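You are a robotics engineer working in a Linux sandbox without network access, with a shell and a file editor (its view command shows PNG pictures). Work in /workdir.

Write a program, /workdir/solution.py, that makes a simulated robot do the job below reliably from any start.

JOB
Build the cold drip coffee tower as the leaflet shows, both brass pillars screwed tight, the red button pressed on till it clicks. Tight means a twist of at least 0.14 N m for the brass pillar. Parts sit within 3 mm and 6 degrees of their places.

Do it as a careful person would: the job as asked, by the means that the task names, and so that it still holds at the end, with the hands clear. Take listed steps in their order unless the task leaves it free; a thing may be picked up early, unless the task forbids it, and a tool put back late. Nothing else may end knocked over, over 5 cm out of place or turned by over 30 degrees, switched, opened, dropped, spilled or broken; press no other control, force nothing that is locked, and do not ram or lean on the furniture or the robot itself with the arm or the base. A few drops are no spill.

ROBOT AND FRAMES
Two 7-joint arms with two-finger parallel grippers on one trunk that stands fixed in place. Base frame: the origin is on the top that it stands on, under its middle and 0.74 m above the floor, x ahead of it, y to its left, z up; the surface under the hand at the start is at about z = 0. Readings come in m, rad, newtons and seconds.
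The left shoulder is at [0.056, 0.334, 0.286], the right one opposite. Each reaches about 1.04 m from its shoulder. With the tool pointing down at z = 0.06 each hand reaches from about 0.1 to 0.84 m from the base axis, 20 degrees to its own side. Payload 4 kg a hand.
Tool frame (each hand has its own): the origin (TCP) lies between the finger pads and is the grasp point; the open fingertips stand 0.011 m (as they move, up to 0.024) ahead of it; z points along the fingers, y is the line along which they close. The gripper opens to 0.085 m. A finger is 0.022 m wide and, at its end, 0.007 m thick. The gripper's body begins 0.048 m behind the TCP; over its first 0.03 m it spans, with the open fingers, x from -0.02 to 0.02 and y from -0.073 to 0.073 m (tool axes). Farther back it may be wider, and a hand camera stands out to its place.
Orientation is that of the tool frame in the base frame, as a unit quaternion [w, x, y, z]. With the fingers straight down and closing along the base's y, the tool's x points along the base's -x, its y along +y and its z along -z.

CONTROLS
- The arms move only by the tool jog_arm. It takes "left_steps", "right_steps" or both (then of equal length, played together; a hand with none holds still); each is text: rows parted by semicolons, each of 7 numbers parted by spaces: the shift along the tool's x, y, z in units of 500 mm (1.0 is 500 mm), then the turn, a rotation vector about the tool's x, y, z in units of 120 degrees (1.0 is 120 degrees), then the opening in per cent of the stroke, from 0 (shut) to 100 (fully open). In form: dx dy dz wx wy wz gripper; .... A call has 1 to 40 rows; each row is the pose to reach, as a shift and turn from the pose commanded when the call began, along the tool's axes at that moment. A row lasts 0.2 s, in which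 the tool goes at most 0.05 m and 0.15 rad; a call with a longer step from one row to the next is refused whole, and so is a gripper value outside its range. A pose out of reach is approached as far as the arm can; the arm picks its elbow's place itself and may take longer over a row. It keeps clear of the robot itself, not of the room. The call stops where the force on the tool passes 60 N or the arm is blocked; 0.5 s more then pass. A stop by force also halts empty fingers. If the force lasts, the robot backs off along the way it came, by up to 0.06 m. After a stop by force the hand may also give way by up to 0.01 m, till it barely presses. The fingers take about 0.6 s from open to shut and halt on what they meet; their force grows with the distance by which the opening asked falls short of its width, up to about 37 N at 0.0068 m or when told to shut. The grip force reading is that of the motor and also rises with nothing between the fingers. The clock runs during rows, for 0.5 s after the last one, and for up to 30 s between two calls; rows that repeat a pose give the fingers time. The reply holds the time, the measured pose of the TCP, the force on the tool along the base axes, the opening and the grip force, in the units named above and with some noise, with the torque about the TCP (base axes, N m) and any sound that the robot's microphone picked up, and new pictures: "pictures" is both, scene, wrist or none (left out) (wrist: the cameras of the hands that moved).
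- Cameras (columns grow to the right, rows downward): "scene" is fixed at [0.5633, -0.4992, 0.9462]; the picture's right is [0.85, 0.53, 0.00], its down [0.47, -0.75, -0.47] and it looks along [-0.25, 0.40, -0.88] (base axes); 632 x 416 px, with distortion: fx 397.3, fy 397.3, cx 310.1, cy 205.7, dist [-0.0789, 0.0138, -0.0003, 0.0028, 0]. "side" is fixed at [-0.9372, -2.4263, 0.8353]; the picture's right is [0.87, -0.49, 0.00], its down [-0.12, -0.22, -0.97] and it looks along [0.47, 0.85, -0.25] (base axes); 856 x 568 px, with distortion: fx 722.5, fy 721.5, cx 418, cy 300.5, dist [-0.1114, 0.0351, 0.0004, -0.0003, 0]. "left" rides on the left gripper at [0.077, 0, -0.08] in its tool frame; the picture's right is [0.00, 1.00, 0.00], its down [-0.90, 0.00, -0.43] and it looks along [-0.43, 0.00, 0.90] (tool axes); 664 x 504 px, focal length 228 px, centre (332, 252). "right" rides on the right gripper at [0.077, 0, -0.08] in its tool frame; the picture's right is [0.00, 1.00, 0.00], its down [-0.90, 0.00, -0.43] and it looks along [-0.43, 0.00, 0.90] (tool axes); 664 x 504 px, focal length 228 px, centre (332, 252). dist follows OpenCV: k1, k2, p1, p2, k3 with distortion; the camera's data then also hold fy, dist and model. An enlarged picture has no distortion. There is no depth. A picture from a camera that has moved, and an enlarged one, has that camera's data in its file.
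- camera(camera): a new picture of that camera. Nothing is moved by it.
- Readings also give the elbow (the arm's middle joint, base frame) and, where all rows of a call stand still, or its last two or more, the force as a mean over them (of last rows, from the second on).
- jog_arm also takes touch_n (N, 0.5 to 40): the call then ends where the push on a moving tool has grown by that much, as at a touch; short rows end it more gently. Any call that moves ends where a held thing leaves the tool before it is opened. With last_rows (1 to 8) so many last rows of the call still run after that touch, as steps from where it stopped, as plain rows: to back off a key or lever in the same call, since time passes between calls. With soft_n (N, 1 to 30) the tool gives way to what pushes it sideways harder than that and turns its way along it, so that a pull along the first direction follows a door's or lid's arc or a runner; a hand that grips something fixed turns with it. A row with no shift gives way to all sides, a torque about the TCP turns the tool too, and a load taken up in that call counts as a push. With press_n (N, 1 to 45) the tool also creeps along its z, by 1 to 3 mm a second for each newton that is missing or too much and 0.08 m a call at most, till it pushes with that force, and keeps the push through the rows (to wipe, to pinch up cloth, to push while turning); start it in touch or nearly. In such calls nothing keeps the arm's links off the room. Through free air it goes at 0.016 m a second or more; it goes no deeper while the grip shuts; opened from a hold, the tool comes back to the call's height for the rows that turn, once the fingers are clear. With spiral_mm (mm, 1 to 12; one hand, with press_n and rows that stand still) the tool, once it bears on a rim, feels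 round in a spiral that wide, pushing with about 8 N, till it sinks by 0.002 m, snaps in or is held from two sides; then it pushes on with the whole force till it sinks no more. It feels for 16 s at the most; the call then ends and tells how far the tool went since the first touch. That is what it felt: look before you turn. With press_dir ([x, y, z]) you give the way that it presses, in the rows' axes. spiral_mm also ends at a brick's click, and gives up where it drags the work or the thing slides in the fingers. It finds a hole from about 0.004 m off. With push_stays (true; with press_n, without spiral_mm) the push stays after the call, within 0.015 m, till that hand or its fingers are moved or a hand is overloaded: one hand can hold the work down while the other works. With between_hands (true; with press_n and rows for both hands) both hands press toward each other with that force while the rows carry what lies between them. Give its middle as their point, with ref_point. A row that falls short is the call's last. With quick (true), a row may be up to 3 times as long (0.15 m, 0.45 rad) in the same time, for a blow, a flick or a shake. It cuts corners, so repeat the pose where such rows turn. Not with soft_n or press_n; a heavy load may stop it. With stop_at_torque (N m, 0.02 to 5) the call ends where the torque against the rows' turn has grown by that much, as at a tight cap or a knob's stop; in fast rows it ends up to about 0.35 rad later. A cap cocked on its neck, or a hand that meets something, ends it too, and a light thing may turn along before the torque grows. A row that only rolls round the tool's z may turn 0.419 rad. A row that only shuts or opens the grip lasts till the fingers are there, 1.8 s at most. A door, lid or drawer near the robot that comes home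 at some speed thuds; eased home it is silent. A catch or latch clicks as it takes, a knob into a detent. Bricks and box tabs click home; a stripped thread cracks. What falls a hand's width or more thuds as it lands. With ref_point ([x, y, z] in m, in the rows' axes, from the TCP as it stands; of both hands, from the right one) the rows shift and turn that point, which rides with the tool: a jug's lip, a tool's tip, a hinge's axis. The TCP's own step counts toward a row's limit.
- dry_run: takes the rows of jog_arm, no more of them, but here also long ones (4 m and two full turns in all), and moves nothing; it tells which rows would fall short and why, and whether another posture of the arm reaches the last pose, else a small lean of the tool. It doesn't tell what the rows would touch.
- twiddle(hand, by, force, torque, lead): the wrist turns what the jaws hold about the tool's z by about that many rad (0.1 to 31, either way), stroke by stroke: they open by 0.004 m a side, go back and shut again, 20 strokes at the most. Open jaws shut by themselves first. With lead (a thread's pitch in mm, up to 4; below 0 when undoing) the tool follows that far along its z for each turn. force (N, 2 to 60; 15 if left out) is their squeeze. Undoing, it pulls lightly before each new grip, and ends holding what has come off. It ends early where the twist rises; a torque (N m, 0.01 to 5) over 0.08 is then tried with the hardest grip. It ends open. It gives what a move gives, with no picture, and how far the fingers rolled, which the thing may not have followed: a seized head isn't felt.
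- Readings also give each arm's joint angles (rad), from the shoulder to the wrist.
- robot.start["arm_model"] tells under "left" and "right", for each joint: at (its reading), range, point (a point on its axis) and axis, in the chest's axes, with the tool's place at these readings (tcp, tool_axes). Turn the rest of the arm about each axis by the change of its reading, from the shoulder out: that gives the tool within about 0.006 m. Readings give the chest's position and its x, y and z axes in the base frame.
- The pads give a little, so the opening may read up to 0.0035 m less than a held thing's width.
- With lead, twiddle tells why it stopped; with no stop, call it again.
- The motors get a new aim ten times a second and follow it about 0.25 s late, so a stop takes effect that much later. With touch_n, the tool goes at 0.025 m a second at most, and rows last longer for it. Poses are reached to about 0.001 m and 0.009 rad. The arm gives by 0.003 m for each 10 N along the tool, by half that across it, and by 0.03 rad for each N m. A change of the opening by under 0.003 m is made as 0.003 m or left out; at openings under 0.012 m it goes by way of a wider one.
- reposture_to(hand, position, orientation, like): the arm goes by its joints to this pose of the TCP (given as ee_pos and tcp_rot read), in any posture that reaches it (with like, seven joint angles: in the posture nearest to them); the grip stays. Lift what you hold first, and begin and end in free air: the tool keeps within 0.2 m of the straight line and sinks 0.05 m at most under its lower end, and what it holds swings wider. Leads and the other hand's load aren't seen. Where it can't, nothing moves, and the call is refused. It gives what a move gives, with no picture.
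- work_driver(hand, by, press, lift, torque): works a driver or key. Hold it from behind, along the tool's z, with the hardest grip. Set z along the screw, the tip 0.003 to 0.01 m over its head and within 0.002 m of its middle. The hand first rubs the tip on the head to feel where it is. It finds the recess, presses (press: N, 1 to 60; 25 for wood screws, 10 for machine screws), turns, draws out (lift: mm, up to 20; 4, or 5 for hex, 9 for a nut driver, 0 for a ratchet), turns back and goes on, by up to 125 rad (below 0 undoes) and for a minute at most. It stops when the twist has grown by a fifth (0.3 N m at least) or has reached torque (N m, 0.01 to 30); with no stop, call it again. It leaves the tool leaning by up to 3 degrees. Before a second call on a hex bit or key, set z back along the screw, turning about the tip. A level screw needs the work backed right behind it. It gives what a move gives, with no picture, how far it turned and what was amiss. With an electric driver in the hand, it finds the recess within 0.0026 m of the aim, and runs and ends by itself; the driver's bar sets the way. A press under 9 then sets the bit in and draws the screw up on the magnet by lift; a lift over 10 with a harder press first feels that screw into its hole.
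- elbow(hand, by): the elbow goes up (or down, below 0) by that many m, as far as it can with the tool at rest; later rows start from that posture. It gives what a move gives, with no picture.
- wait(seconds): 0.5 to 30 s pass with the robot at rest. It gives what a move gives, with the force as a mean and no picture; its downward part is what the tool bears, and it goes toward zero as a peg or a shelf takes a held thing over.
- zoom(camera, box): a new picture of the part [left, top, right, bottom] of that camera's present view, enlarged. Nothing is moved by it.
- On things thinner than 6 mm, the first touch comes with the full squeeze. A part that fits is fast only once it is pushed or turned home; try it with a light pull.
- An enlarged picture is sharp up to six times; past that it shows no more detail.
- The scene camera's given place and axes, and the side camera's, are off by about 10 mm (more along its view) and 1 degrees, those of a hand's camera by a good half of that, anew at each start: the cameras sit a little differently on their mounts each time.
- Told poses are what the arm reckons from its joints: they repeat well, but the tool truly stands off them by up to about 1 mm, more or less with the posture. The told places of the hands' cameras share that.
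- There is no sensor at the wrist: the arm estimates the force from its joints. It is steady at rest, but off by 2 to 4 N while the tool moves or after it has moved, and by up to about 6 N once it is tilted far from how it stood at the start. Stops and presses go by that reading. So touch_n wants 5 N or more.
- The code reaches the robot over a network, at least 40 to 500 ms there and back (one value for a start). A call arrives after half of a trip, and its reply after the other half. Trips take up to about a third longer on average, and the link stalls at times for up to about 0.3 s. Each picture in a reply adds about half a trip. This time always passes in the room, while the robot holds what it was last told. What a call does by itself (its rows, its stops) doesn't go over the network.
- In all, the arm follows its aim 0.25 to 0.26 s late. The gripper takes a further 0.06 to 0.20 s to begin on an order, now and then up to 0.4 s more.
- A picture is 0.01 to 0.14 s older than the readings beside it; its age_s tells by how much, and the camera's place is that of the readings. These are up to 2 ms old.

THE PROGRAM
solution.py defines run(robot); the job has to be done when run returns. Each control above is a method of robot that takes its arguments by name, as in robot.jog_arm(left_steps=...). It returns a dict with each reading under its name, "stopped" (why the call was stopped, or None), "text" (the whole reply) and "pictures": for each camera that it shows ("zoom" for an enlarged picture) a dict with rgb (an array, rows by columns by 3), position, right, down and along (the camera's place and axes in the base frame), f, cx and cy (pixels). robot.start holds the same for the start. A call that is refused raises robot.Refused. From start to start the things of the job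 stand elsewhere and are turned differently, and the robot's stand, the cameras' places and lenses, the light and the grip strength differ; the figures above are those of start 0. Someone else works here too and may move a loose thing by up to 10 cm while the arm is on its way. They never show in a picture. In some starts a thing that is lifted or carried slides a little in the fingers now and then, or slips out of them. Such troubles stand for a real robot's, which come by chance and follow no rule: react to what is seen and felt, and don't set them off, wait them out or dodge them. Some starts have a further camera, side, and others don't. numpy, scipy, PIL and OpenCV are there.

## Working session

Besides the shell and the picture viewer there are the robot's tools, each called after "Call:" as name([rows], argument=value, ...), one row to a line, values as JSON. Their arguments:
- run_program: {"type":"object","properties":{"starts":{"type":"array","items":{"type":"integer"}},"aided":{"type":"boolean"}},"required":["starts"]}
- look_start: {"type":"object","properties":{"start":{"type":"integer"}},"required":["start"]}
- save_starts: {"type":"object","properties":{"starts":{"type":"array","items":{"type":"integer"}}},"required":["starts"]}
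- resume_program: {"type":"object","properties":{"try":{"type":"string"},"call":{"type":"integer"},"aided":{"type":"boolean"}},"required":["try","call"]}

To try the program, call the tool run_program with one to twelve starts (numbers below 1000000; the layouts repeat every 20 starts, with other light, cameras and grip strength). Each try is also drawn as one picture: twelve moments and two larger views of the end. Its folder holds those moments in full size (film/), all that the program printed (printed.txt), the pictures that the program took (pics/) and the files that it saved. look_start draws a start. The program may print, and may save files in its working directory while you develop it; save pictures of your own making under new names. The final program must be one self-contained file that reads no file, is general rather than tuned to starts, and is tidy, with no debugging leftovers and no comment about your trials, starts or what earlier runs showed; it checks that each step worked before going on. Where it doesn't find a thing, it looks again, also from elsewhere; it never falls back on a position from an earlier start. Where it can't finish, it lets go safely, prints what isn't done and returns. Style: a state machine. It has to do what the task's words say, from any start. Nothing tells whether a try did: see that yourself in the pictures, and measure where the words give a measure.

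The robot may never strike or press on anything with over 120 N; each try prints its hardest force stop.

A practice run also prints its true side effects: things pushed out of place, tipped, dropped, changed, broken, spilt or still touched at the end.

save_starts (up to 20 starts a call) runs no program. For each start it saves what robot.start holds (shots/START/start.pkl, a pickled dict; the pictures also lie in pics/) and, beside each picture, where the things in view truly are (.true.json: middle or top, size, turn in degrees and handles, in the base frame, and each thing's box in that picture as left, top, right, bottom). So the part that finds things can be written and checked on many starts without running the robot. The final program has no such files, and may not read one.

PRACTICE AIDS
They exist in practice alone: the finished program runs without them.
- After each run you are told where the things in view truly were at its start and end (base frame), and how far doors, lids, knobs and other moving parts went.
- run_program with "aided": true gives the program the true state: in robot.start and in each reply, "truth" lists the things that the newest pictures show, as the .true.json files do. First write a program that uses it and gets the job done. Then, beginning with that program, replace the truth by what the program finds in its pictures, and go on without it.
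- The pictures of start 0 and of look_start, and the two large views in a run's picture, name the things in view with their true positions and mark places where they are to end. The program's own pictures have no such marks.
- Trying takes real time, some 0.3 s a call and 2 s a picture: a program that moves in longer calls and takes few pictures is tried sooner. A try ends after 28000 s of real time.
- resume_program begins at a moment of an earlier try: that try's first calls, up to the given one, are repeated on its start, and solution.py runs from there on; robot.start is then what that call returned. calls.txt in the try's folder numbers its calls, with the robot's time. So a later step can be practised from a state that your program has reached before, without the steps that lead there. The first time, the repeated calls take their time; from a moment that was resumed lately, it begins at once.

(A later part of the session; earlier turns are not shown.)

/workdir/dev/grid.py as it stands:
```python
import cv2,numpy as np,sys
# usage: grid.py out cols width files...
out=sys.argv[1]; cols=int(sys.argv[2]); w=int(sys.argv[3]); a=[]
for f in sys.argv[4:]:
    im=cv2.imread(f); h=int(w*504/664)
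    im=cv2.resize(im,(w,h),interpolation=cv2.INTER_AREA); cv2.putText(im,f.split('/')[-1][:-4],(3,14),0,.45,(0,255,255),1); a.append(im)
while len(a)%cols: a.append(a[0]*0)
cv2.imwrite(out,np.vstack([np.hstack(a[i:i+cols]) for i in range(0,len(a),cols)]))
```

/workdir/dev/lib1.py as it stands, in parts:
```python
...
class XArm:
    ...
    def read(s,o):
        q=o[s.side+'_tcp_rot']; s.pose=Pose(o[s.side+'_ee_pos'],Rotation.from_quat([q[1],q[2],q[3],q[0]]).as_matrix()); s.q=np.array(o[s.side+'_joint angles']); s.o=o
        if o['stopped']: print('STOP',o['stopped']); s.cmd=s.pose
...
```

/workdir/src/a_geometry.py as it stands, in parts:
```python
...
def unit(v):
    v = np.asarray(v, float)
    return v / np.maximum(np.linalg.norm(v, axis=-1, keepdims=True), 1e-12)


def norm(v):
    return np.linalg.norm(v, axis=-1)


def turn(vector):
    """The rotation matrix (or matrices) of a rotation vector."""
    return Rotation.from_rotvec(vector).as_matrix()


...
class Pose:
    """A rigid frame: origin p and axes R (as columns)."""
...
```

Call:
run_program(starts=[0,1,2,3])

```text
start 0: the program ran to its end; ended at 32 s after 18 calls; force stops 0; side effects: none; picture: runs/006_start0/film.png
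truly, at the start (base frame, m): drip tower base middle [0.299, 0.06, 0.061], turned -89.0 degrees; cork coaster middle [0.288, 0.214, 0.021], turned -93.0 degrees; glass carafe middle [0.324, -0.148, 0.036], turned 165.0 degrees; carafe collar middle [0.322, -0.285, 0.015], turned -98.0 degrees; walnut deck middle [0.363, 0.37, 0.02], turned -93.0 degrees; walnut deck middle [0.452, 0.364, 0.02], turned -93.0 degrees; pillar finial middle [0.383, 0.263, 0.019], turned 13.0 degrees; pillar finial middle [0.389, 0.095, 0.011], turned 179.0 degrees; amber coffee chamber middle [0.2, -0.205, 0.026], turned 171.0 degrees; stem filter middle [0.401, -0.239, 0.03], turned -169.0 degrees; drip spreader middle [0.452, -0.006, 0.007], turned -125.0 degrees; drip valve seat middle [0.563, -0.327, 0.02], turned 154.0 degrees; valve rod middle [0.415, -0.337, 0.05], turned -90.0 degrees; blue water tank middle [0.21, -0.325, 0.023], turned -58.0 degrees; tank lid middle [0.163, -0.103, 0.01], turned 24.0 degrees; brass pillar middle [0.45, 0.244, 0.051], turned -93.0 degrees
truly, at the end (base frame, m): drip tower base middle [0.299, 0.06, 0.061], turned -89.0 degrees; cork coaster middle [0.288, 0.214, 0.021], turned -93.0 degrees; glass carafe middle [0.324, -0.148, 0.036], turned 165.0 degrees; carafe collar middle [0.322, -0.285, 0.015], turned -98.0 degrees; walnut deck middle [0.363, 0.37, 0.02], turned -93.0 degrees; walnut deck middle [0.452, 0.364, 0.02], turned -93.0 degrees; pillar finial middle [0.383, 0.263, 0.019], turned 13.0 degrees; pillar finial middle [0.389, 0.095, 0.011], turned 179.0 degrees; amber coffee chamber middle [0.2, -0.205, 0.026], turned 171.0 degrees; stem filter middle [0.401, -0.239, 0.03], turned -169.0 degrees; drip spreader middle [0.452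, -0.006, 0.007], turned -125.0 degrees; drip valve seat middle [0.563, -0.327, 0.02], turned 154.0 degrees; valve rod middle [0.415, -0.337, 0.05], turned -90.0 degrees; blue water tank middle [0.21, -0.325, 0.023], turned -58.0 degrees; tank lid middle [0.163, -0.103, 0.01], turned 24.0 degrees; brass pillar middle [0.45, 0.244, 0.051], turned -93.0 degrees
right rep dq 0.34 t 4.4 qerr 0.05 perr [ 0.1  0.5 -0.5] [ 0.445  0.476 -0.049  1.236 -0.066  1.541  2.484]
taken 9.2
right rep dq 0.59 t 7.5 qerr 0.03 perr [ 0.1 -0.4  0.1] [-0.131  0.436  0.028  1.297 -0.087  1.531  2.608]
taken 15.8
right rep dq 0.77 t 11.0 qerr 0.03 perr [-0.3  0.5  0. ] [-0.869 -0.068  0.021  1.925 -0.122  1.358  2.143]
taken 21.1
right rep dq 0.8 t 14.5 qerr 0.01 perr [-0.4  0.3  0. ] [-0.086 -0.26  -0.457  2.046 -0.258  1.333  1.62 ]
taken 26.8
right rep dq 1.39 t 19.6 qerr 0.01 perr [-0.3  0.2 -0.5] [-1.477  0.103 -1.454  1.773  0.101  1.358  2.642]
left rep dq 1.39 t 24.1 qerr 0.02 perr [0.2 0.2 0.1] [ 0.061  0.415 -0.49   1.384  0.105  1.499  2.429]
taken 37.6
left rep dq 0.51 t 27.1 qerr 0.0 perr [ 0.3  0.6 -0.1] [-0.454  0.408 -0.471  1.393  0.11   1.506  2.609]
taken 41.6
left rep dq 0.83 t 31.1 qerr 0.04 perr [-0.6 -0.1 -0.5] [-0.075 -0.323 -0.298  2.098 -0.236  1.375  1.765]
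taken 46.5
time: 31.1
left_ee_pos: [0.2117, 0.2211, 0.3096]
left_tcp_rot: [-0.055, -0.571, 0.818, -0.042]
left_wrist_force: [1.2, -1.5, 0.7]
left_ft_torque: [0.29, 0.24, 0.05]
left_grip_width: 0.0853
left_gripper_force: 0.2
left_joint angles: [-0.075, -0.323, -0.298, 2.098, -0.236, 1.375, 1.765]
left_elbow: [-0.075, 0.325, 0.6839]
right_ee_pos: [0.3596, -0.3598, 0.3294]
right_tcp_rot: [-0.001, 0.248, 0.969, 0.001]
right_wrist_force: [-1.5, 0.4, 0.5]
right_ft_torque: [-0.14, -0.11, 0.09]
right_grip_width: 0.0853
right_gripper_force: 0.0
right_joint angles: [-1.475, 0.103, -1.454, 1.773, 0.101, 1.358, 2.641]
right_elbow: [0.0531, -0.368, 0.7049]
chest position: [-0.0, -0.0002, 0.2857]
chest axes: [[1.0, 0.0, 0.0], [0.0, 1.0, 0.0], [0.0, 0.0, 1.0]]

start 1: the program ran to its end; ended at 31 s after 18 calls; force stops 0; side effects: none; picture: runs/006_start1/film.png
truly, at the start (base frame, m): drip tower base middle [0.234, 0.001, 0.061], turned -59.0 degrees; cork coaster middle [0.185, 0.171, 0.021], turned -93.0 degrees; glass carafe middle [0.366, -0.406, 0.036], turned 98.0 degrees; carafe collar middle [0.359, -0.161, 0.015], turned 116.0 degrees; walnut deck middle [0.259, 0.327, 0.02], turned -93.0 degrees; walnut deck middle [0.349, 0.322, 0.02], turned -93.0 degrees; pillar finial middle [0.296, 0.214, 0.019], turned -124.0 degrees; pillar finial middle [0.347, -0.064, 0.011], turned -91.0 degrees; amber coffee chamber middle [0.023, -0.111, 0.026], turned -158.0 degrees; stem filter middle [0.284, -0.24, 0.03], turned 29.0 degrees; drip spreader middle [0.456, -0.286, 0.007], turned 88.0 degrees; drip valve seat middle [0.348, -0.319, 0.028], turned -159.0 degrees; valve rod middle [0.315, -0.387, 0.05], turned -90.0 degrees; blue water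 tank middle [0.093, -0.428, 0.023], turned 116.0 degrees; tank lid middle [0.157, -0.331, 0.016], turned 65.0 degrees; brass pillar middle [0.347, 0.202, 0.051], turned -93.0 degrees
truly, at the end (base frame, m): drip tower base middle [0.234, 0.001, 0.061], turned -59.0 degrees; cork coaster middle [0.185, 0.171, 0.021], turned -93.0 degrees; glass carafe middle [0.366, -0.406, 0.036], turned 98.0 degrees; carafe collar middle [0.359, -0.161, 0.015], turned 116.0 degrees; walnut deck middle [0.259, 0.327, 0.02], turned -93.0 degrees; walnut deck middle [0.349, 0.322, 0.02], turned -93.0 degrees; pillar finial middle [0.296, 0.214, 0.019], turned -124.0 degrees; pillar finial middle [0.347, -0.064, 0.011], turned -91.0 degrees; amber coffee chamber middle [0.023, -0.111, 0.026], turned -158.0 degrees; stem filter middle [0.284, -0.24, 0.03], turned 29.0 degrees; drip spreader middle [0.456, -0.286, 0.007], turned 88.0 degrees; drip valve seat middle [0.348, -0.319, 0.028], turned -159.0 degrees; valve rod middle [0.315, -0.387, 0.05], turned -90.0 degrees; blue water tank middle [0.093, -0.428, 0.023], turned 116.0 degrees; tank lid middle [0.157, -0.331, 0.016], turned 65.0 degrees; brass pillar middle [0.347, 0.202, 0.051], turned -93.0 degrees
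right rep dq 0.35 t 4.0 qerr 0.02 perr [-0.1 -0.1  0. ] [ 0.239  0.51  -0.412  1.225  0.096  1.545  2.346]
taken 10.2
right rep dq 0.41 t 7.2 qerr 0.01 perr [0.5 1.1 0. ] [-0.133  0.435  0.014  1.299 -0.077  1.527  2.601]
taken 16.3
right rep dq 0.77 t 10.5 qerr 0.15 perr [-0.1  0.7  0.1] [-0.747 -0.073  0.136  1.932 -0.117  1.354  2.133]
taken 21.1
right rep dq 0.67 t 14.5 qerr 0.02 perr [ 0.   0.5 -0.2] [-0.093 -0.255 -0.466  2.042 -0.258  1.335  1.616]
taken 26.8
right rep dq 1.38 t 19.3 qerr 0.01 perr [ 0.4 -0.6  0.3] [-1.466  0.112 -1.452  1.768  0.108  1.361  2.632]
left rep dq 1.39 t 23.7 qerr 0.02 perr [ 0.4  0.2 -0.1] [ 0.058  0.415 -0.49   1.386  0.098  1.494  2.436]
taken 37.4
left rep dq 0.51 t 26.4 qerr 0.0 perr [ 0.   0.5 -0.2] [-0.449  0.408 -0.468  1.391  0.113  1.508  2.608]
taken 41.0
left rep dq 0.83 t 30.1 qerr 0.04 perr [ 0.1  0.  -0.3] [-0.075 -0.316 -0.297  2.094 -0.236  1.377  1.759]
taken 46.3
time: 30.1
left_ee_pos: [0.2124, 0.2212, 0.3098]
left_tcp_rot: [-0.058, -0.573, 0.817, -0.04]
left_wrist_force: [-0.1, 1.8, 1.4]
left_ft_torque: [-0.2, 0.1, 0.13]
left_grip_width: 0.0852
left_gripper_force: 0.0
left_joint angles: [-0.075, -0.316, -0.297, 2.094, -0.236, 1.377, 1.759]
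left_elbow: [-0.073, 0.3262, 0.6849]
right_ee_pos: [0.3602, -0.3603, 0.3302]
right_tcp_rot: [-0.001, 0.249, 0.969, 0.002]
right_wrist_force: [-1.3, 1.1, 2.1]
right_ft_torque: [-0.19, 0.02, 0.1]
right_grip_width: 0.0852
right_gripper_force: 0.0
right_joint angles: [-1.466, 0.11, -1.452, 1.77, 0.108, 1.361, 2.632]
right_elbow: [0.0529, -0.371, 0.7049]
chest position: [-0.0001, -0.0001, 0.2859]
chest axes: [[1.0, 0.0, 0.0], [0.0, 1.0, 0.0], [0.0, 0.0, 1.0]]

start 2: the program ran to its end; ended at 42 s after 18 calls; force stops 0; side effects: none; picture: runs/006_start2/film.png
truly, at the start (base frame, m): drip tower base middle [0.189, 0.051, 0.061], turned 2.0 degrees; cork coaster middle [0.181, 0.209, 0.021], turned -89.0 degrees; glass carafe middle [0.083, -0.099, 0.028], turned -94.0 degrees; carafe collar middle [0.513, -0.304, 0.007], turned -132.0 degrees; walnut deck middle [0.242, 0.37, 0.02], turned -89.0 degrees; walnut deck middle [0.332, 0.372, 0.02], turned -89.0 degrees; pillar finial middle [0.265, 0.251, 0.019], turned -89.0 degrees; pillar finial middle [0.183, 0.384, 0.019], turned 156.0 degrees; amber coffee chamber middle [0.346, -0.012, 0.026], turned 117.0 degrees; stem filter middle [0.295, -0.187, 0.03], turned -90.0 degrees; drip spreader middle [0.363, -0.162, 0.015], turned 104.0 degrees; drip valve seat middle [0.259, -0.279, 0.028], turned 144.0 degrees; valve rod middle [0.315, -0.337, 0.05], turned -90.0 degrees; blue water tank middle [0.119, -0.22, 0.023], turned -158.0 degrees; tank lid middle [0.375, -0.381, 0.015], turned 101.0 degrees; brass pillar middle [0.34, 0.253, 0.051], turned -89.0 degrees
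truly, at the end (base frame, m): drip tower base middle [0.189, 0.051, 0.061], turned 2.0 degrees; cork coaster middle [0.181, 0.209, 0.021], turned -89.0 degrees; glass carafe middle [0.083, -0.099, 0.028], turned -94.0 degrees; carafe collar middle [0.513, -0.304, 0.007], turned -132.0 degrees; walnut deck middle [0.242, 0.37, 0.02], turned -89.0 degrees; walnut deck middle [0.332, 0.372, 0.02], turned -89.0 degrees; pillar finial middle [0.265, 0.251, 0.019], turned -89.0 degrees; pillar finial middle [0.183, 0.384, 0.019], turned 156.0 degrees; amber coffee chamber middle [0.346, -0.012, 0.026], turned 117.0 degrees; stem filter middle [0.295, -0.187, 0.03], turned -90.0 degrees; drip spreader middle [0.363, -0.162, 0.015], turned 104.0 degrees; drip valve seat middle [0.259, -0.279, 0.028], turned 144.0 degrees; valve rod middle [0.315, -0.337, 0.05], turned -90.0 degrees; blue water tank middle [0.119, -0.22, 0.023], turned -158.0 degrees; tank lid middle [0.375, -0.381, 0.015], turned 101.0 degrees; brass pillar middle [0.34, 0.253, 0.051], turned -89.0 degrees
right rep dq 0.33 t 4.0 qerr 0.05 perr [ 0.6  0.7 -0.1] [ 0.445  0.475 -0.049  1.236 -0.066  1.541  2.484]
taken 9.2
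right rep dq 0.59 t 6.8 qerr 0.02 perr [ 0.  -0.5 -0.7] [-0.138  0.438  0.017  1.297 -0.082  1.529  2.604]
taken 15.0
right rep dq 0.76 t 9.8 qerr 0.15 perr [-0.1 -0.1 -0.4] [-0.749 -0.072  0.136  1.93  -0.117  1.354  2.133]
taken 19.9
right rep dq 0.68 t 12.9 qerr 0.01 perr [ 0.   0.1 -0.1] [-0.08  -0.255 -0.457  2.042 -0.255  1.335  1.62 ]
taken 25.2
right rep dq 1.4 t 17.6 qerr 0.01 perr [ 0.  -0.3  0.2] [-1.484  0.112 -1.477  1.773  0.115  1.36   2.625]
left rep dq 5.61 t 34.5 qerr 0.01 perr [-0.7  0.2 -0.3] [ 0.37   0.367 -0.014  1.403 -0.068  1.491  2.59 ]
taken 49.2
left rep dq 0.82 t 37.6 qerr 0.0 perr [ 0.   0.2 -0.2] [-0.456  0.41  -0.476  1.391  0.113  1.508  2.608]
taken 53.6
left rep dq 0.83 t 41.2 qerr 0.04 perr [-0.1 -0.3  0.3] [-0.073 -0.319 -0.298  2.093 -0.232  1.377  1.754]
taken 59.0
time: 41.2
left_ee_pos: [0.2122, 0.2209, 0.3104]
left_tcp_rot: [-0.055, -0.573, 0.817, -0.04]
left_wrist_force: [1.7, 2.5, 1.0]
left_ft_torque: [-0.42, 0.25, 0.0]
left_grip_width: 0.0851
left_gripper_force: 0.2
left_joint angles: [-0.073, -0.319, -0.298, 2.093, -0.232, 1.377, 1.754]
left_elbow: [-0.0739, 0.3261, 0.6848]
right_ee_pos: [0.36, -0.3602, 0.3302]
right_tcp_rot: [0.001, 0.248, 0.969, -0.001]
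right_wrist_force: [-0.7, -0.1, 0.0]
right_ft_torque: [-0.01, -0.01, 0.01]
right_grip_width: 0.0851
right_gripper_force: 0.1
right_joint angles: [-1.482, 0.112, -1.475, 1.772, 0.115, 1.36, 2.623]
right_elbow: [0.053, -0.3709, 0.7051]
chest position: [-0.0, 0.0001, 0.2859]
chest axes: [[1.0, 0.0, 0.0], [0.0, 1.0, 0.0], [0.0, 0.0, 1.0]]

start 3: the program ran to its end; ended at 23 s after 18 calls; force stops 0; side effects: none; picture: runs/006_start3/film.png
truly, at the start (base frame, m): drip tower base middle [0.29, 0.065, 0.061], turned -31.0 degrees; cork coaster middle [0.31, 0.21, 0.021], turned -90.0 degrees; glass carafe middle [0.258, -0.245, 0.034], turned 170.0 degrees; carafe collar middle [0.399, -0.098, 0.015], turned 39.0 degrees; walnut deck middle [0.375, 0.37, 0.02], turned -90.0 degrees; walnut deck middle [0.465, 0.37, 0.02], turned -90.0 degrees; pillar finial middle [0.395, 0.25, 0.019], turned -90.0 degrees; pillar finial middle [0.123, 0.171, 0.011], turned -97.0 degrees; amber coffee chamber middle [0.479, -0.308, 0.034], turned -156.0 degrees; stem filter middle [0.395, -0.187, 0.03], turned -90.0 degrees; drip spreader middle [0.458, 0.106, 0.007], turned 88.0 degrees; drip valve seat middle [0.216, -0.079, 0.02], turned 119.0 degrees; valve rod middle [0.415, -0.337, 0.05], turned -90.0 degrees; blue water tank middle [0.305, -0.37, 0.029], turned 114.0 degrees; tank lid middle [0.586, -0.225, 0.01], turned 59.0 degrees; brass pillar middle [0.47, 0.25, 0.051], turned -90.0 degrees
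truly, at the end (base frame, m): drip tower base middle [0.29, 0.065, 0.061], turned -31.0 degrees; cork coaster middle [0.31, 0.21, 0.021], turned -90.0 degrees; glass carafe middle [0.258, -0.245, 0.034], turned 170.0 degrees; carafe collar middle [0.399, -0.098, 0.015], turned 39.0 degrees; walnut deck middle [0.375, 0.37, 0.02], turned -90.0 degrees; walnut deck middle [0.465, 0.37, 0.02], turned -90.0 degrees; pillar finial middle [0.395, 0.25, 0.019], turned -90.0 degrees; pillar finial middle [0.123, 0.171, 0.011], turned -97.0 degrees; amber coffee chamber middle [0.479, -0.308, 0.034], turned -156.0 degrees; stem filter middle [0.395, -0.187, 0.03], turned -90.0 degrees; drip spreader middle [0.458, 0.106, 0.007], turned 88.0 degrees; drip valve seat middle [0.216, -0.079, 0.02], turned 119.0 degrees; valve rod middle [0.415, -0.337, 0.05], turned -90.0 degrees; blue water tank middle [0.305, -0.37, 0.029], turned 114.0 degrees; tank lid middle [0.586, -0.225, 0.01], turned 59.0 degrees; brass pillar middle [0.47, 0.25, 0.051], turned -90.0 degrees
right rep dq 0.27 t 3.2 qerr 0.02 perr [-0.   0.6  0.3] [ 0.239  0.508 -0.414  1.227  0.098  1.543  2.346]
taken 7.8
right rep dq 0.41 t 5.3 qerr 0.02 perr [-0.3 -0.1  0.3] [-0.134  0.431  0.017  1.302 -0.079  1.525  2.606]
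taken 13.4
right rep dq 0.77 t 8.0 qerr 0.15 perr [-0.4 -0.   0.2] [-0.752 -0.073  0.134  1.93  -0.119  1.356  2.136]
taken 18.0
right rep dq 0.68 t 10.9 qerr 0.03 perr [ 0.  -0.   0.2] [-0.103 -0.262 -0.466  2.046 -0.264  1.335  1.635]
taken 23.0
right rep dq 1.38 t 15.3 qerr 0.01 perr [0.2 0.1 0. ] [-1.471  0.112 -1.461  1.77   0.11   1.361  2.634]
left rep dq 0.51 t 17.6 qerr 0.01 perr [-0.1 -0.8 -0.6] [ 0.079  0.41  -0.468  1.389  0.094  1.492  2.431]
taken 31.2
left rep dq 0.53 t 19.7 qerr 0.01 perr [-0.5  0.6  0.2] [-0.457  0.403 -0.471  1.396  0.106  1.501  2.616]
taken 34.4
left rep dq 0.84 t 23.0 qerr 0.04 perr [ 0.1 -0.4  0. ] [-0.07  -0.319 -0.302  2.093 -0.23   1.375  1.752]
taken 39.0
time: 23.0
left_ee_pos: [0.2124, 0.2208, 0.3101]
left_tcp_rot: [-0.055, -0.572, 0.818, -0.039]
left_wrist_force: [0.4, 1.8, 1.8]
left_ft_torque: [-0.22, 0.25, 0.1]
left_grip_width: 0.0852
left_gripper_force: 0.1
left_joint angles: [-0.07, -0.319, -0.302, 2.093, -0.23, 1.375, 1.752]
left_elbow: [-0.0741, 0.326, 0.685]
right_ee_pos: [0.3602, -0.3602, 0.3299]
right_tcp_rot: [-0.002, 0.246, 0.969, 0.001]
right_wrist_force: [-0.4, -0.3, -0.3]
right_ft_torque: [0.1, 0.07, -0.02]
right_grip_width: 0.0852
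right_gripper_force: 0.0
right_joint angles: [-1.471, 0.112, -1.461, 1.77, 0.11, 1.361, 2.634]
right_elbow: [0.053, -0.372, 0.7051]
chest position: [0.0001, 0.0001, 0.2859]
chest axes: [[1.0, 0.0, 0.0], [0.0, 1.0, 0.0], [0.0, 0.0, 1.0]]
```

```bash
cd /workdir; ls -la --time-style=full-iso runs | tail -5; head -20 runs/006_start0/printed.txt
```

```text
drwxr-xr-x  4 agent agent 4096 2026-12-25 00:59:07.116052354 +0000 005_start0
drwxr-xr-x  4 agent agent 4096 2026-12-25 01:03:05.448062406 +0000 006_start0
drwxr-xr-x  4 agent agent 4096 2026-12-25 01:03:05.880062424 +0000 006_start1
drwxr-xr-x  4 agent agent 4096 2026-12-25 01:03:18.344062950 +0000 006_start2
drwxr-xr-x  4 agent agent 4096 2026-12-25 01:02:57.344062064 +0000 006_start3
right rep dq 0.34 t 4.4 qerr 0.05 perr [ 0.1  0.5 -0.5] [ 0.445  0.476 -0.049  1.236 -0.066  1.541  2.484]
taken 9.2
right rep dq 0.59 t 7.5 qerr 0.03 perr [ 0.1 -0.4  0.1] [-0.131  0.436  0.028  1.297 -0.087  1.531  2.608]
taken 15.8
right rep dq 0.77 t 11.0 qerr 0.03 perr [-0.3  0.5  0. ] [-0.869 -0.068  0.021  1.925 -0.122  1.358  2.143]
taken 21.1
right rep dq 0.8 t 14.5 qerr 0.01 perr [-0.4  0.3  0. ] [-0.086 -0.26  -0.457  2.046 -0.258  1.333  1.62 ]
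taken 26.8
right rep dq 1.39 t 19.6 qerr 0.01 perr [-0.3  0.2 -0.5] [-1.477  0.103 -1.454  1.773  0.101  1.358  2.642]
left rep dq 1.39 t 24.1 qerr 0.02 perr [0.2 0.2 0.1] [ 0.061  0.415 -0.49   1.384  0.105  1.499  2.429]
taken 37.6
left rep dq 0.51 t 27.1 qerr 0.0 perr [ 0.3  0.6 -0.1] [-0.454  0.408 -0.471  1.393  0.11   1.506  2.609]
taken 41.6
left rep dq 0.83 t 31.1 qerr 0.04 perr [-0.6 -0.1 -0.5] [-0.075 -0.323 -0.298  2.098 -0.236  1.375  1.765]
taken 46.5
time: 31.1
left_ee_pos: [0.2117, 0.2211, 0.3096]
left_tcp_rot: [-0.055, -0.571, 0.818, -0.042]
left_wrist_force: [1.2, -1.5, 0.7]
left_ft_torque: [0.29, 0.24, 0.05]
```

```bash
cd /workdir
ls runs/006_start0/pics/*.png | tr '\n' ' '; cat runs/006_start0/pics/001_zoom.json; python3 -c "
import cv2,numpy as np
im=cv2.imread('runs/006_start0/pics/001_zoom.png')
im=(255*(im/255.)**0.55).astype(np.uint8)
im=cv2.resize(im,None,fx=2.5,fy=2.5,interpolation=cv2.INTER_CUBIC)
for x in range(0,664,50): cv2.putText(im,str(x),(int(x*2.5),12),0,.45,(0,255,255),1); cv2.line(im,(int(x*2.5),14),(int(x*2.5),24),(0,255,255))
for y in range(0,504,50): cv2.putText(im,str(y),(0,int(y*2.5)),0,.45,(0,255,255),1); cv2.line(im,(0,int(y*2.5)),(40,int(y*2.5)),(0,255,255))
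cv2.imwrite('dev/t.png',im)"; python3 dev/grid.py dev/t2.png 3 664 $(ls runs/006_start1/pics/*t.png | grep -v 000_) runs/006_start1/pics/00[12]_zoom.png
```

```text
runs/006_start0/pics/000_left.png runs/006_start0/pics/000_right.png runs/006_start0/pics/000_scene.png runs/006_start0/pics/000_side.png runs/006_start0/pics/001_zoom.png runs/006_start0/pics/002_zoom.png runs/006_start0/pics/005_right.png runs/006_start0/pics/008_right.png runs/006_start0/pics/010_right.png runs/006_start0/pics/013_right.png runs/006_start0/pics/017_left.png runs/006_start0/pics/020_left.png runs/006_start0/pics/022_left.png {"position": [0.2881, -0.0878, 0.4249], "right": [0.0005, 1.0, -0.0011], "down": [0.9028, 0.0001, 0.4299], "along": [0.4299, -0.0013, -0.9028], "f": 454.9, "cx": 332.0, "cy": 0.0, "age_s": 0.134}
```

View /workdir/dev/t.png

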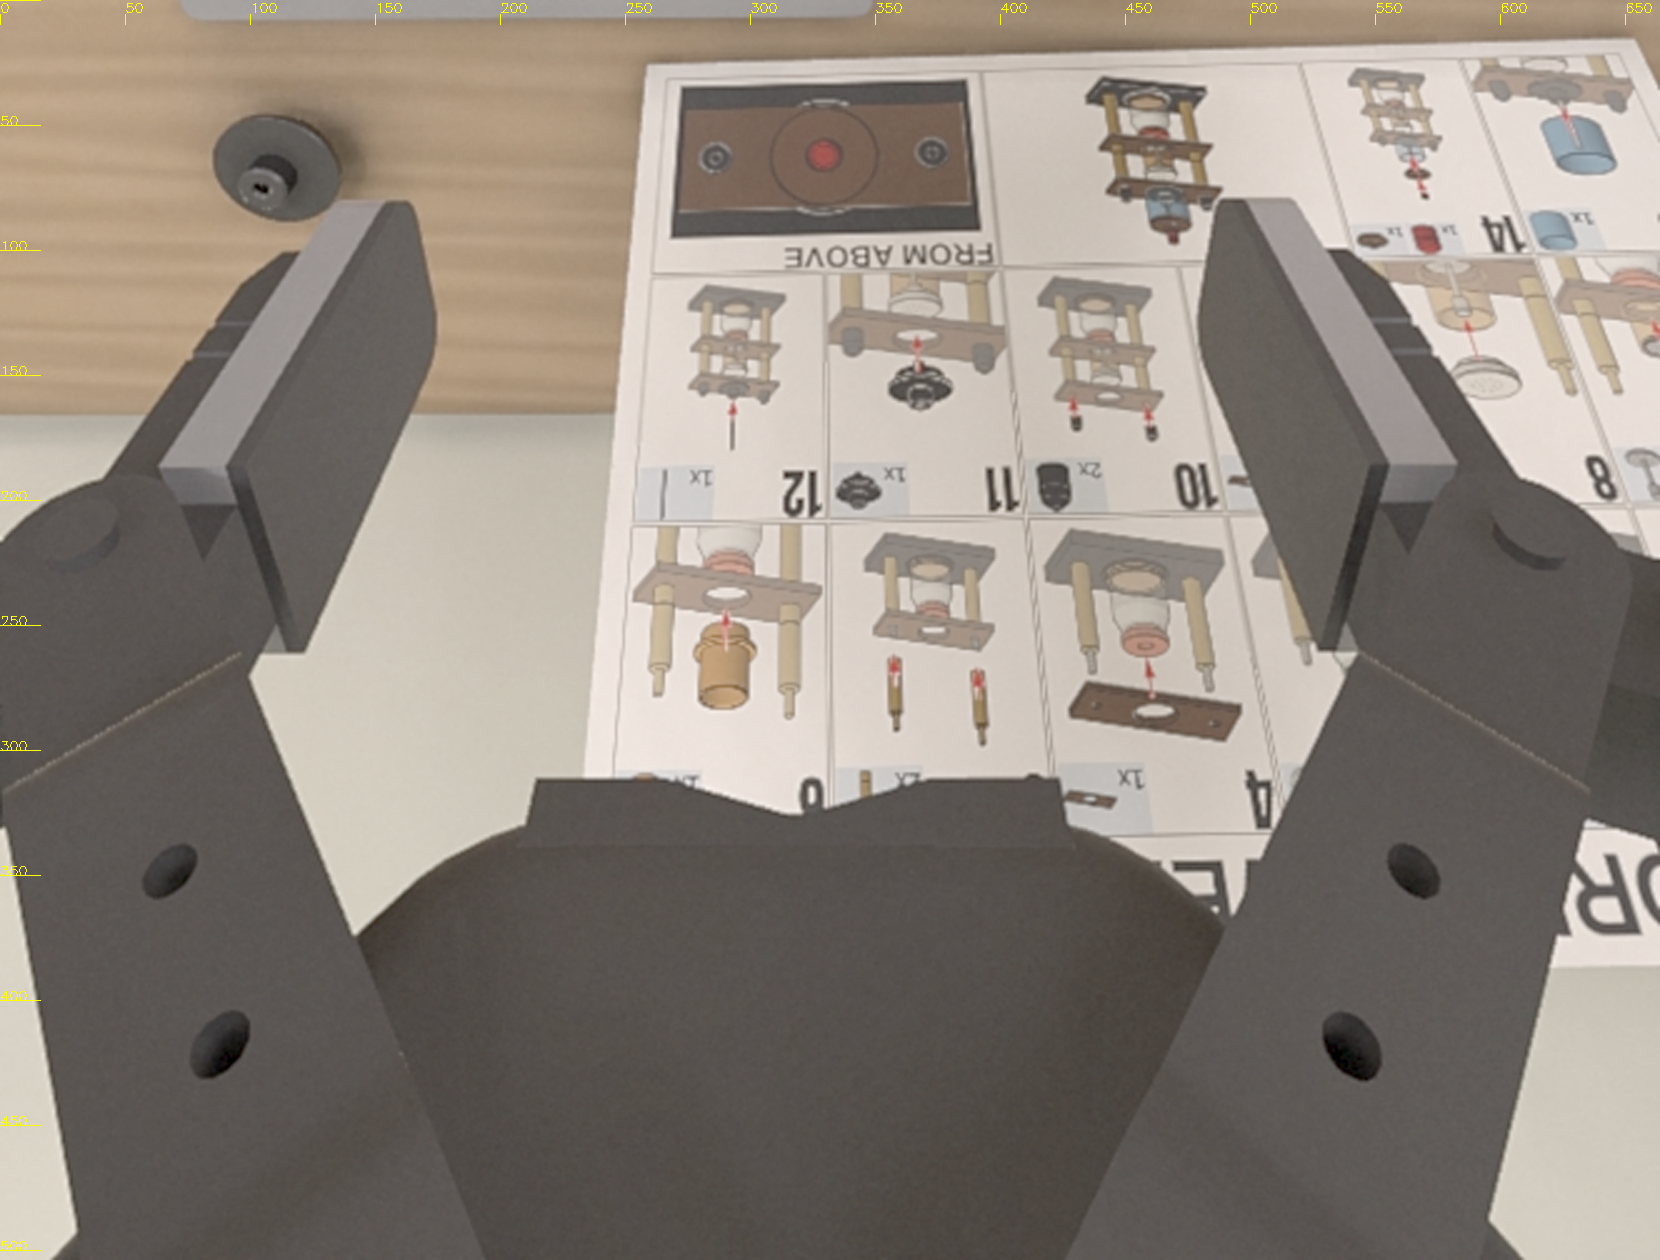

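View /workdir/dev/t2.png

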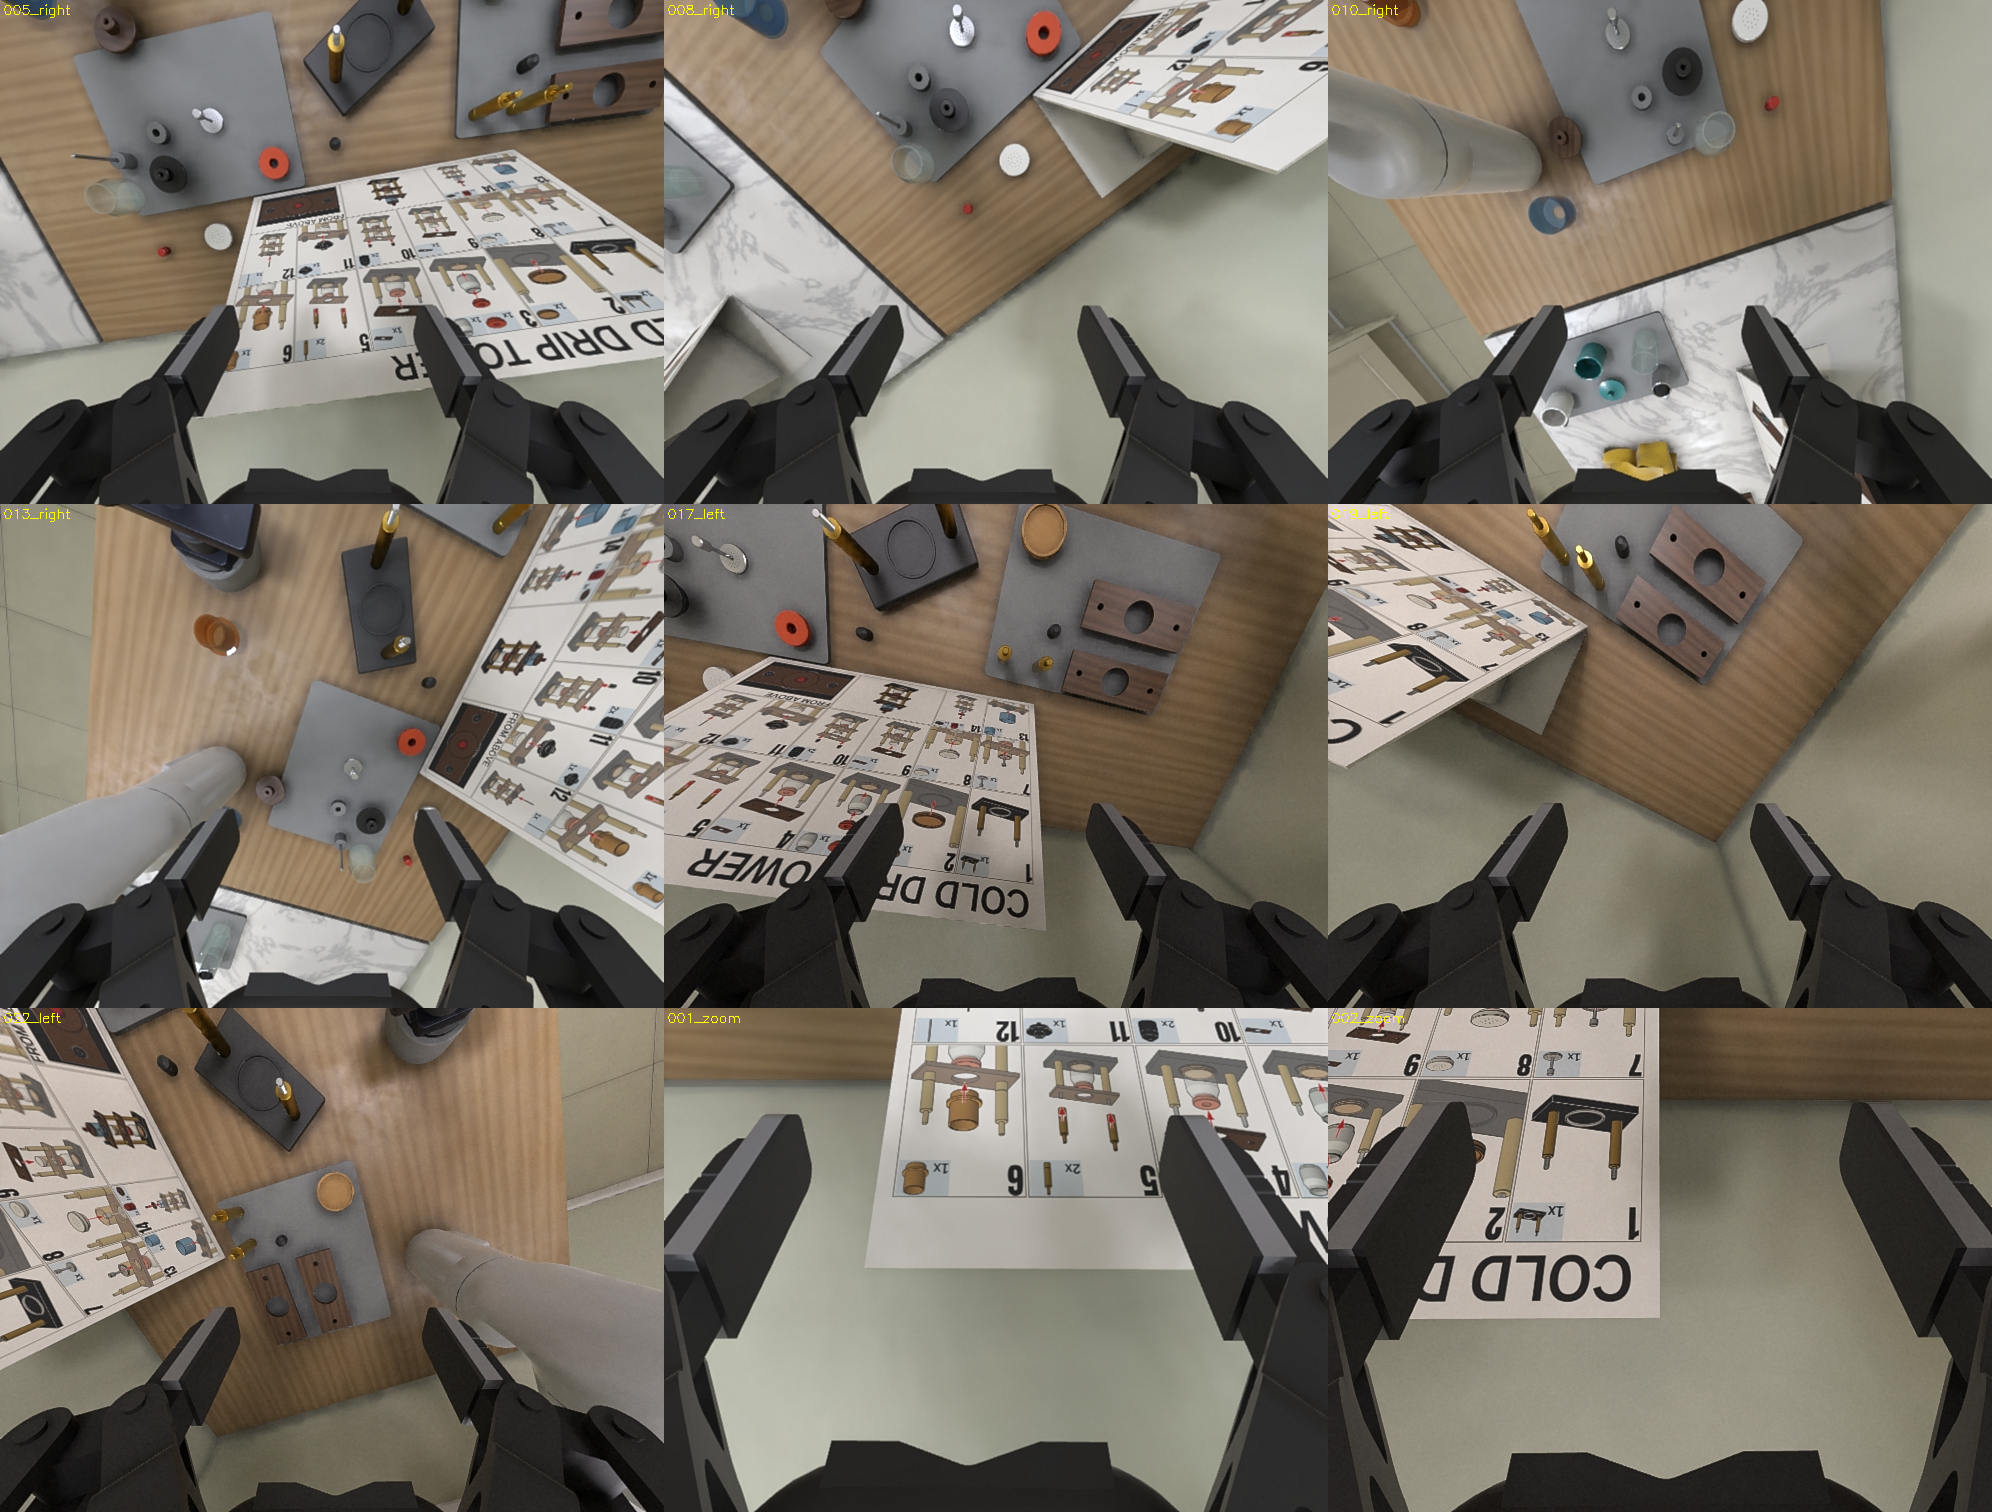

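```bash
cd /workdir; cat > dev/ba.py <<'EOF'
import sys,glob,json,cv2,numpy as np,itertools,pickle
sys.path.insert(0,'.')
exec(open('src/a_geometry.py').read())
from scipy.optimize import least_squares
np.set_printoptions(precision=4,suppress=True,linewidth=170)
def camP(j):
    R=np.array([j['right'],j['down'],j['along']]).T
    return Pose(j['position'],Rotation.from_matrix(R).as_matrix())
def ba(files,verbose=False,free_f=False):
    sift=cv2.SIFT_create(4000,contrastThreshold=0.01); V=[]
    for f in files:
        im=cv2.imread(f,0); j=json.load(open(f[:-3]+'json'))
        im2=cv2.resize(im,None,fx=2,fy=2,interpolation=cv2.INTER_CUBIC)
        m=np.zeros_like(im2); m[:570]=255; m[:800,540:790]=255
        k,d=sift.detectAndCompute(im2,m); uv=(np.array([x.pt for x in k])-0.25+0.5)/2
        V.append((camP(j),np.c_[(uv-[j['cx'],j['cy']])/j['f'],np.ones(len(uv))],d))
    M=[]; bf=cv2.BFMatcher()
    for a,b in itertools.combinations(range(len(V)),2):
        if norm(V[a][0].p-V[b][0].p)<0.03: continue
        mm=[m for m,n in bf.knnMatch(V[a][2],V[b][2],2) if m.distance<0.7*n.distance]
        if len(mm)>5: M.append((a,b,V[a][1][[m.queryIdx for m in mm]],V[b][1][[m.trainIdx for m in mm]]))
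    def res(x,full=False):
        D=Pose(x[:3]*1e-3,turn(x[3:6]*np.pi/180)); out=[];PP=[]
        sc=np.array([1+x[6]/100,1+x[6]/100,1]) if free_f else 1
        for a,b,ra,rb in M:
            A=V[a][0]*D;B=V[b][0]*D; da=unit(ra*sc)@A.R.T; db=unit(rb*sc)@B.R.T; t=B.p-A.p
            n=np.cross(da,db); gap=n@t/norm(n)
            sa=np.sum(np.cross(t,db)*n,1)/norm(n)**2; sb=np.sum(np.cross(t,da)*n,1)/norm(n)**2
            e=gap/np.hypot(np.clip(sa,.15,1),np.clip(sb,.15,1))*227.5; out.append(e); PP.append(A.p+da*sa[:,None])
        return (np.concatenate(out),np.vstack(PP)) if full else np.concatenate(out)
    x=np.zeros(7 if free_f else 6)
    for s in (3,1,.3): x=least_squares(res,x,loss='cauchy',f_scale=s).x
    e,P=res(x,True); g=np.abs(e)<.5; t=g&(np.abs(P[:,2])<.02)
    return x,g.sum(),len(e),np.median(np.abs(e[g])),np.percentile(P[t,2]*1000,[10,25,50])
if __name__=='__main__':
    for side in ('right','left'):
        print(side,'005',ba(sorted(glob.glob(f'runs/005_start0/pics/*_{side}.png'))[1:]))
        print(side,'005 f',ba(sorted(glob.glob(f'runs/005_start0/pics/*_{side}.png'))[1:],free_f=True))
        for s in range(4): print(side,s,ba(sorted(glob.glob(f'runs/006_start{s}/pics/*_{side}.png'))[(1 if s==0 else 0):]))
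EOF
python3 dev/ba.py; cmp runs/005_start0/pics/000_right.png runs/006_start0/pics/000_right.png
```

```text
right 005 (array([ 1.6973,  0.7637, -8.1161, -0.1682, -0.3006,  0.8279]), np.int64(716), 2154, np.float64(0.15984845765939043), array([-6.6684, -3.5942,  0.1207]))
right 005 f (array([ 0.5408, 16.0612, 24.0503,  2.5309,  0.0303, -0.1598, 14.2572]), np.int64(391), 2154, np.float64(0.18855404929081507), array([-11.2828,  -5.297 ,  -0.1139]))
right 0 (array([  2.3187, -19.4315,  51.9505,  -0.3674,  -0.2975,   0.2359]), np.int64(133), 398, np.float64(0.10068211667310595), array([-6.9014, -5.219 ,  4.9777]))
right 1 (array([ 2.2757, -0.1031,  4.569 ,  0.3739, -0.1818,  0.0748]), np.int64(722), 1224, np.float64(0.09363030055394257), array([0.2705, 0.851 , 1.8124]))
right 2 (array([-6.1622, -0.2087,  1.1776,  0.2764, -0.1035, -0.0568]), np.int64(484), 916, np.float64(0.10872164056515225), array([-3.1581, -2.1955, -1.3018]))
right 3 (array([ 3.1518,  2.8019,  2.0161, -0.0196, -0.0185, -0.6356]), np.int64(409), 799, np.float64(0.08801346313288413), array([-1.7189, -0.1786,  9.1393]))
left 005 (array([-0.6194, -6.9908,  2.2437, -0.312 , -0.3025, -0.1909]), np.int64(588), 1532, np.float64(0.18043020842899873), array([-8.1999, -0.415 ,  7.9804]))
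left 005 f (array([-0.6522, -6.7417,  3.3637, -0.2497, -0.3115, -0.1662,  0.4409]), np.int64(590), 1532, np.float64(0.184203825304112), array([-8.2303, -0.3692,  7.8599]))Traceback (most recent call last):
  File "/workdir/dev/ba.py", line 39, in <module>
    for s in range(4): print(side,s,ba(sorted(glob.glob(f'runs/006_start{s}/pics/*_{side}.png'))[(1 if s==0 else 0):]))
                                    ~~^^^^^^^^^^^^^^^^^^^^^^^^^^^^^^^^^^^^^^^^^^^^^^^^^^^^^^^^^^^^^^^^^^^^^^^^^^^^^^^^
  File "/workdir/dev/ba.py", line 34, in ba
    return x,g.sum(),len(e),np.median(np.abs(e[g])),np.percentile(P[t,2]*1000,[10,25,50])
                                                    ~~~~~~~~~~~~~^^^^^^^^^^^^^^^^^^^^^^^^
    return _quantile_unchecked(
        a, q, axis, out, overwrite_input, method, keepdims, weights)
    return _ureduce(a,
                    func=_quantile_ureduce_func,
    ...<5 lines>...
                    overwrite_input=overwrite_input,
                    method=method)
    r = func(a, **kwargs)
    result = _quantile(arr,
                       quantiles=q,
    ...<2 lines>...
                       out=out,
                       weights=wgt)
    slices_having_nans = np.isnan(arr[-1, ...])
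                                  ~~~^^^^^^^^^
IndexError: index -1 is out of bounds for axis 0 with size 0
```

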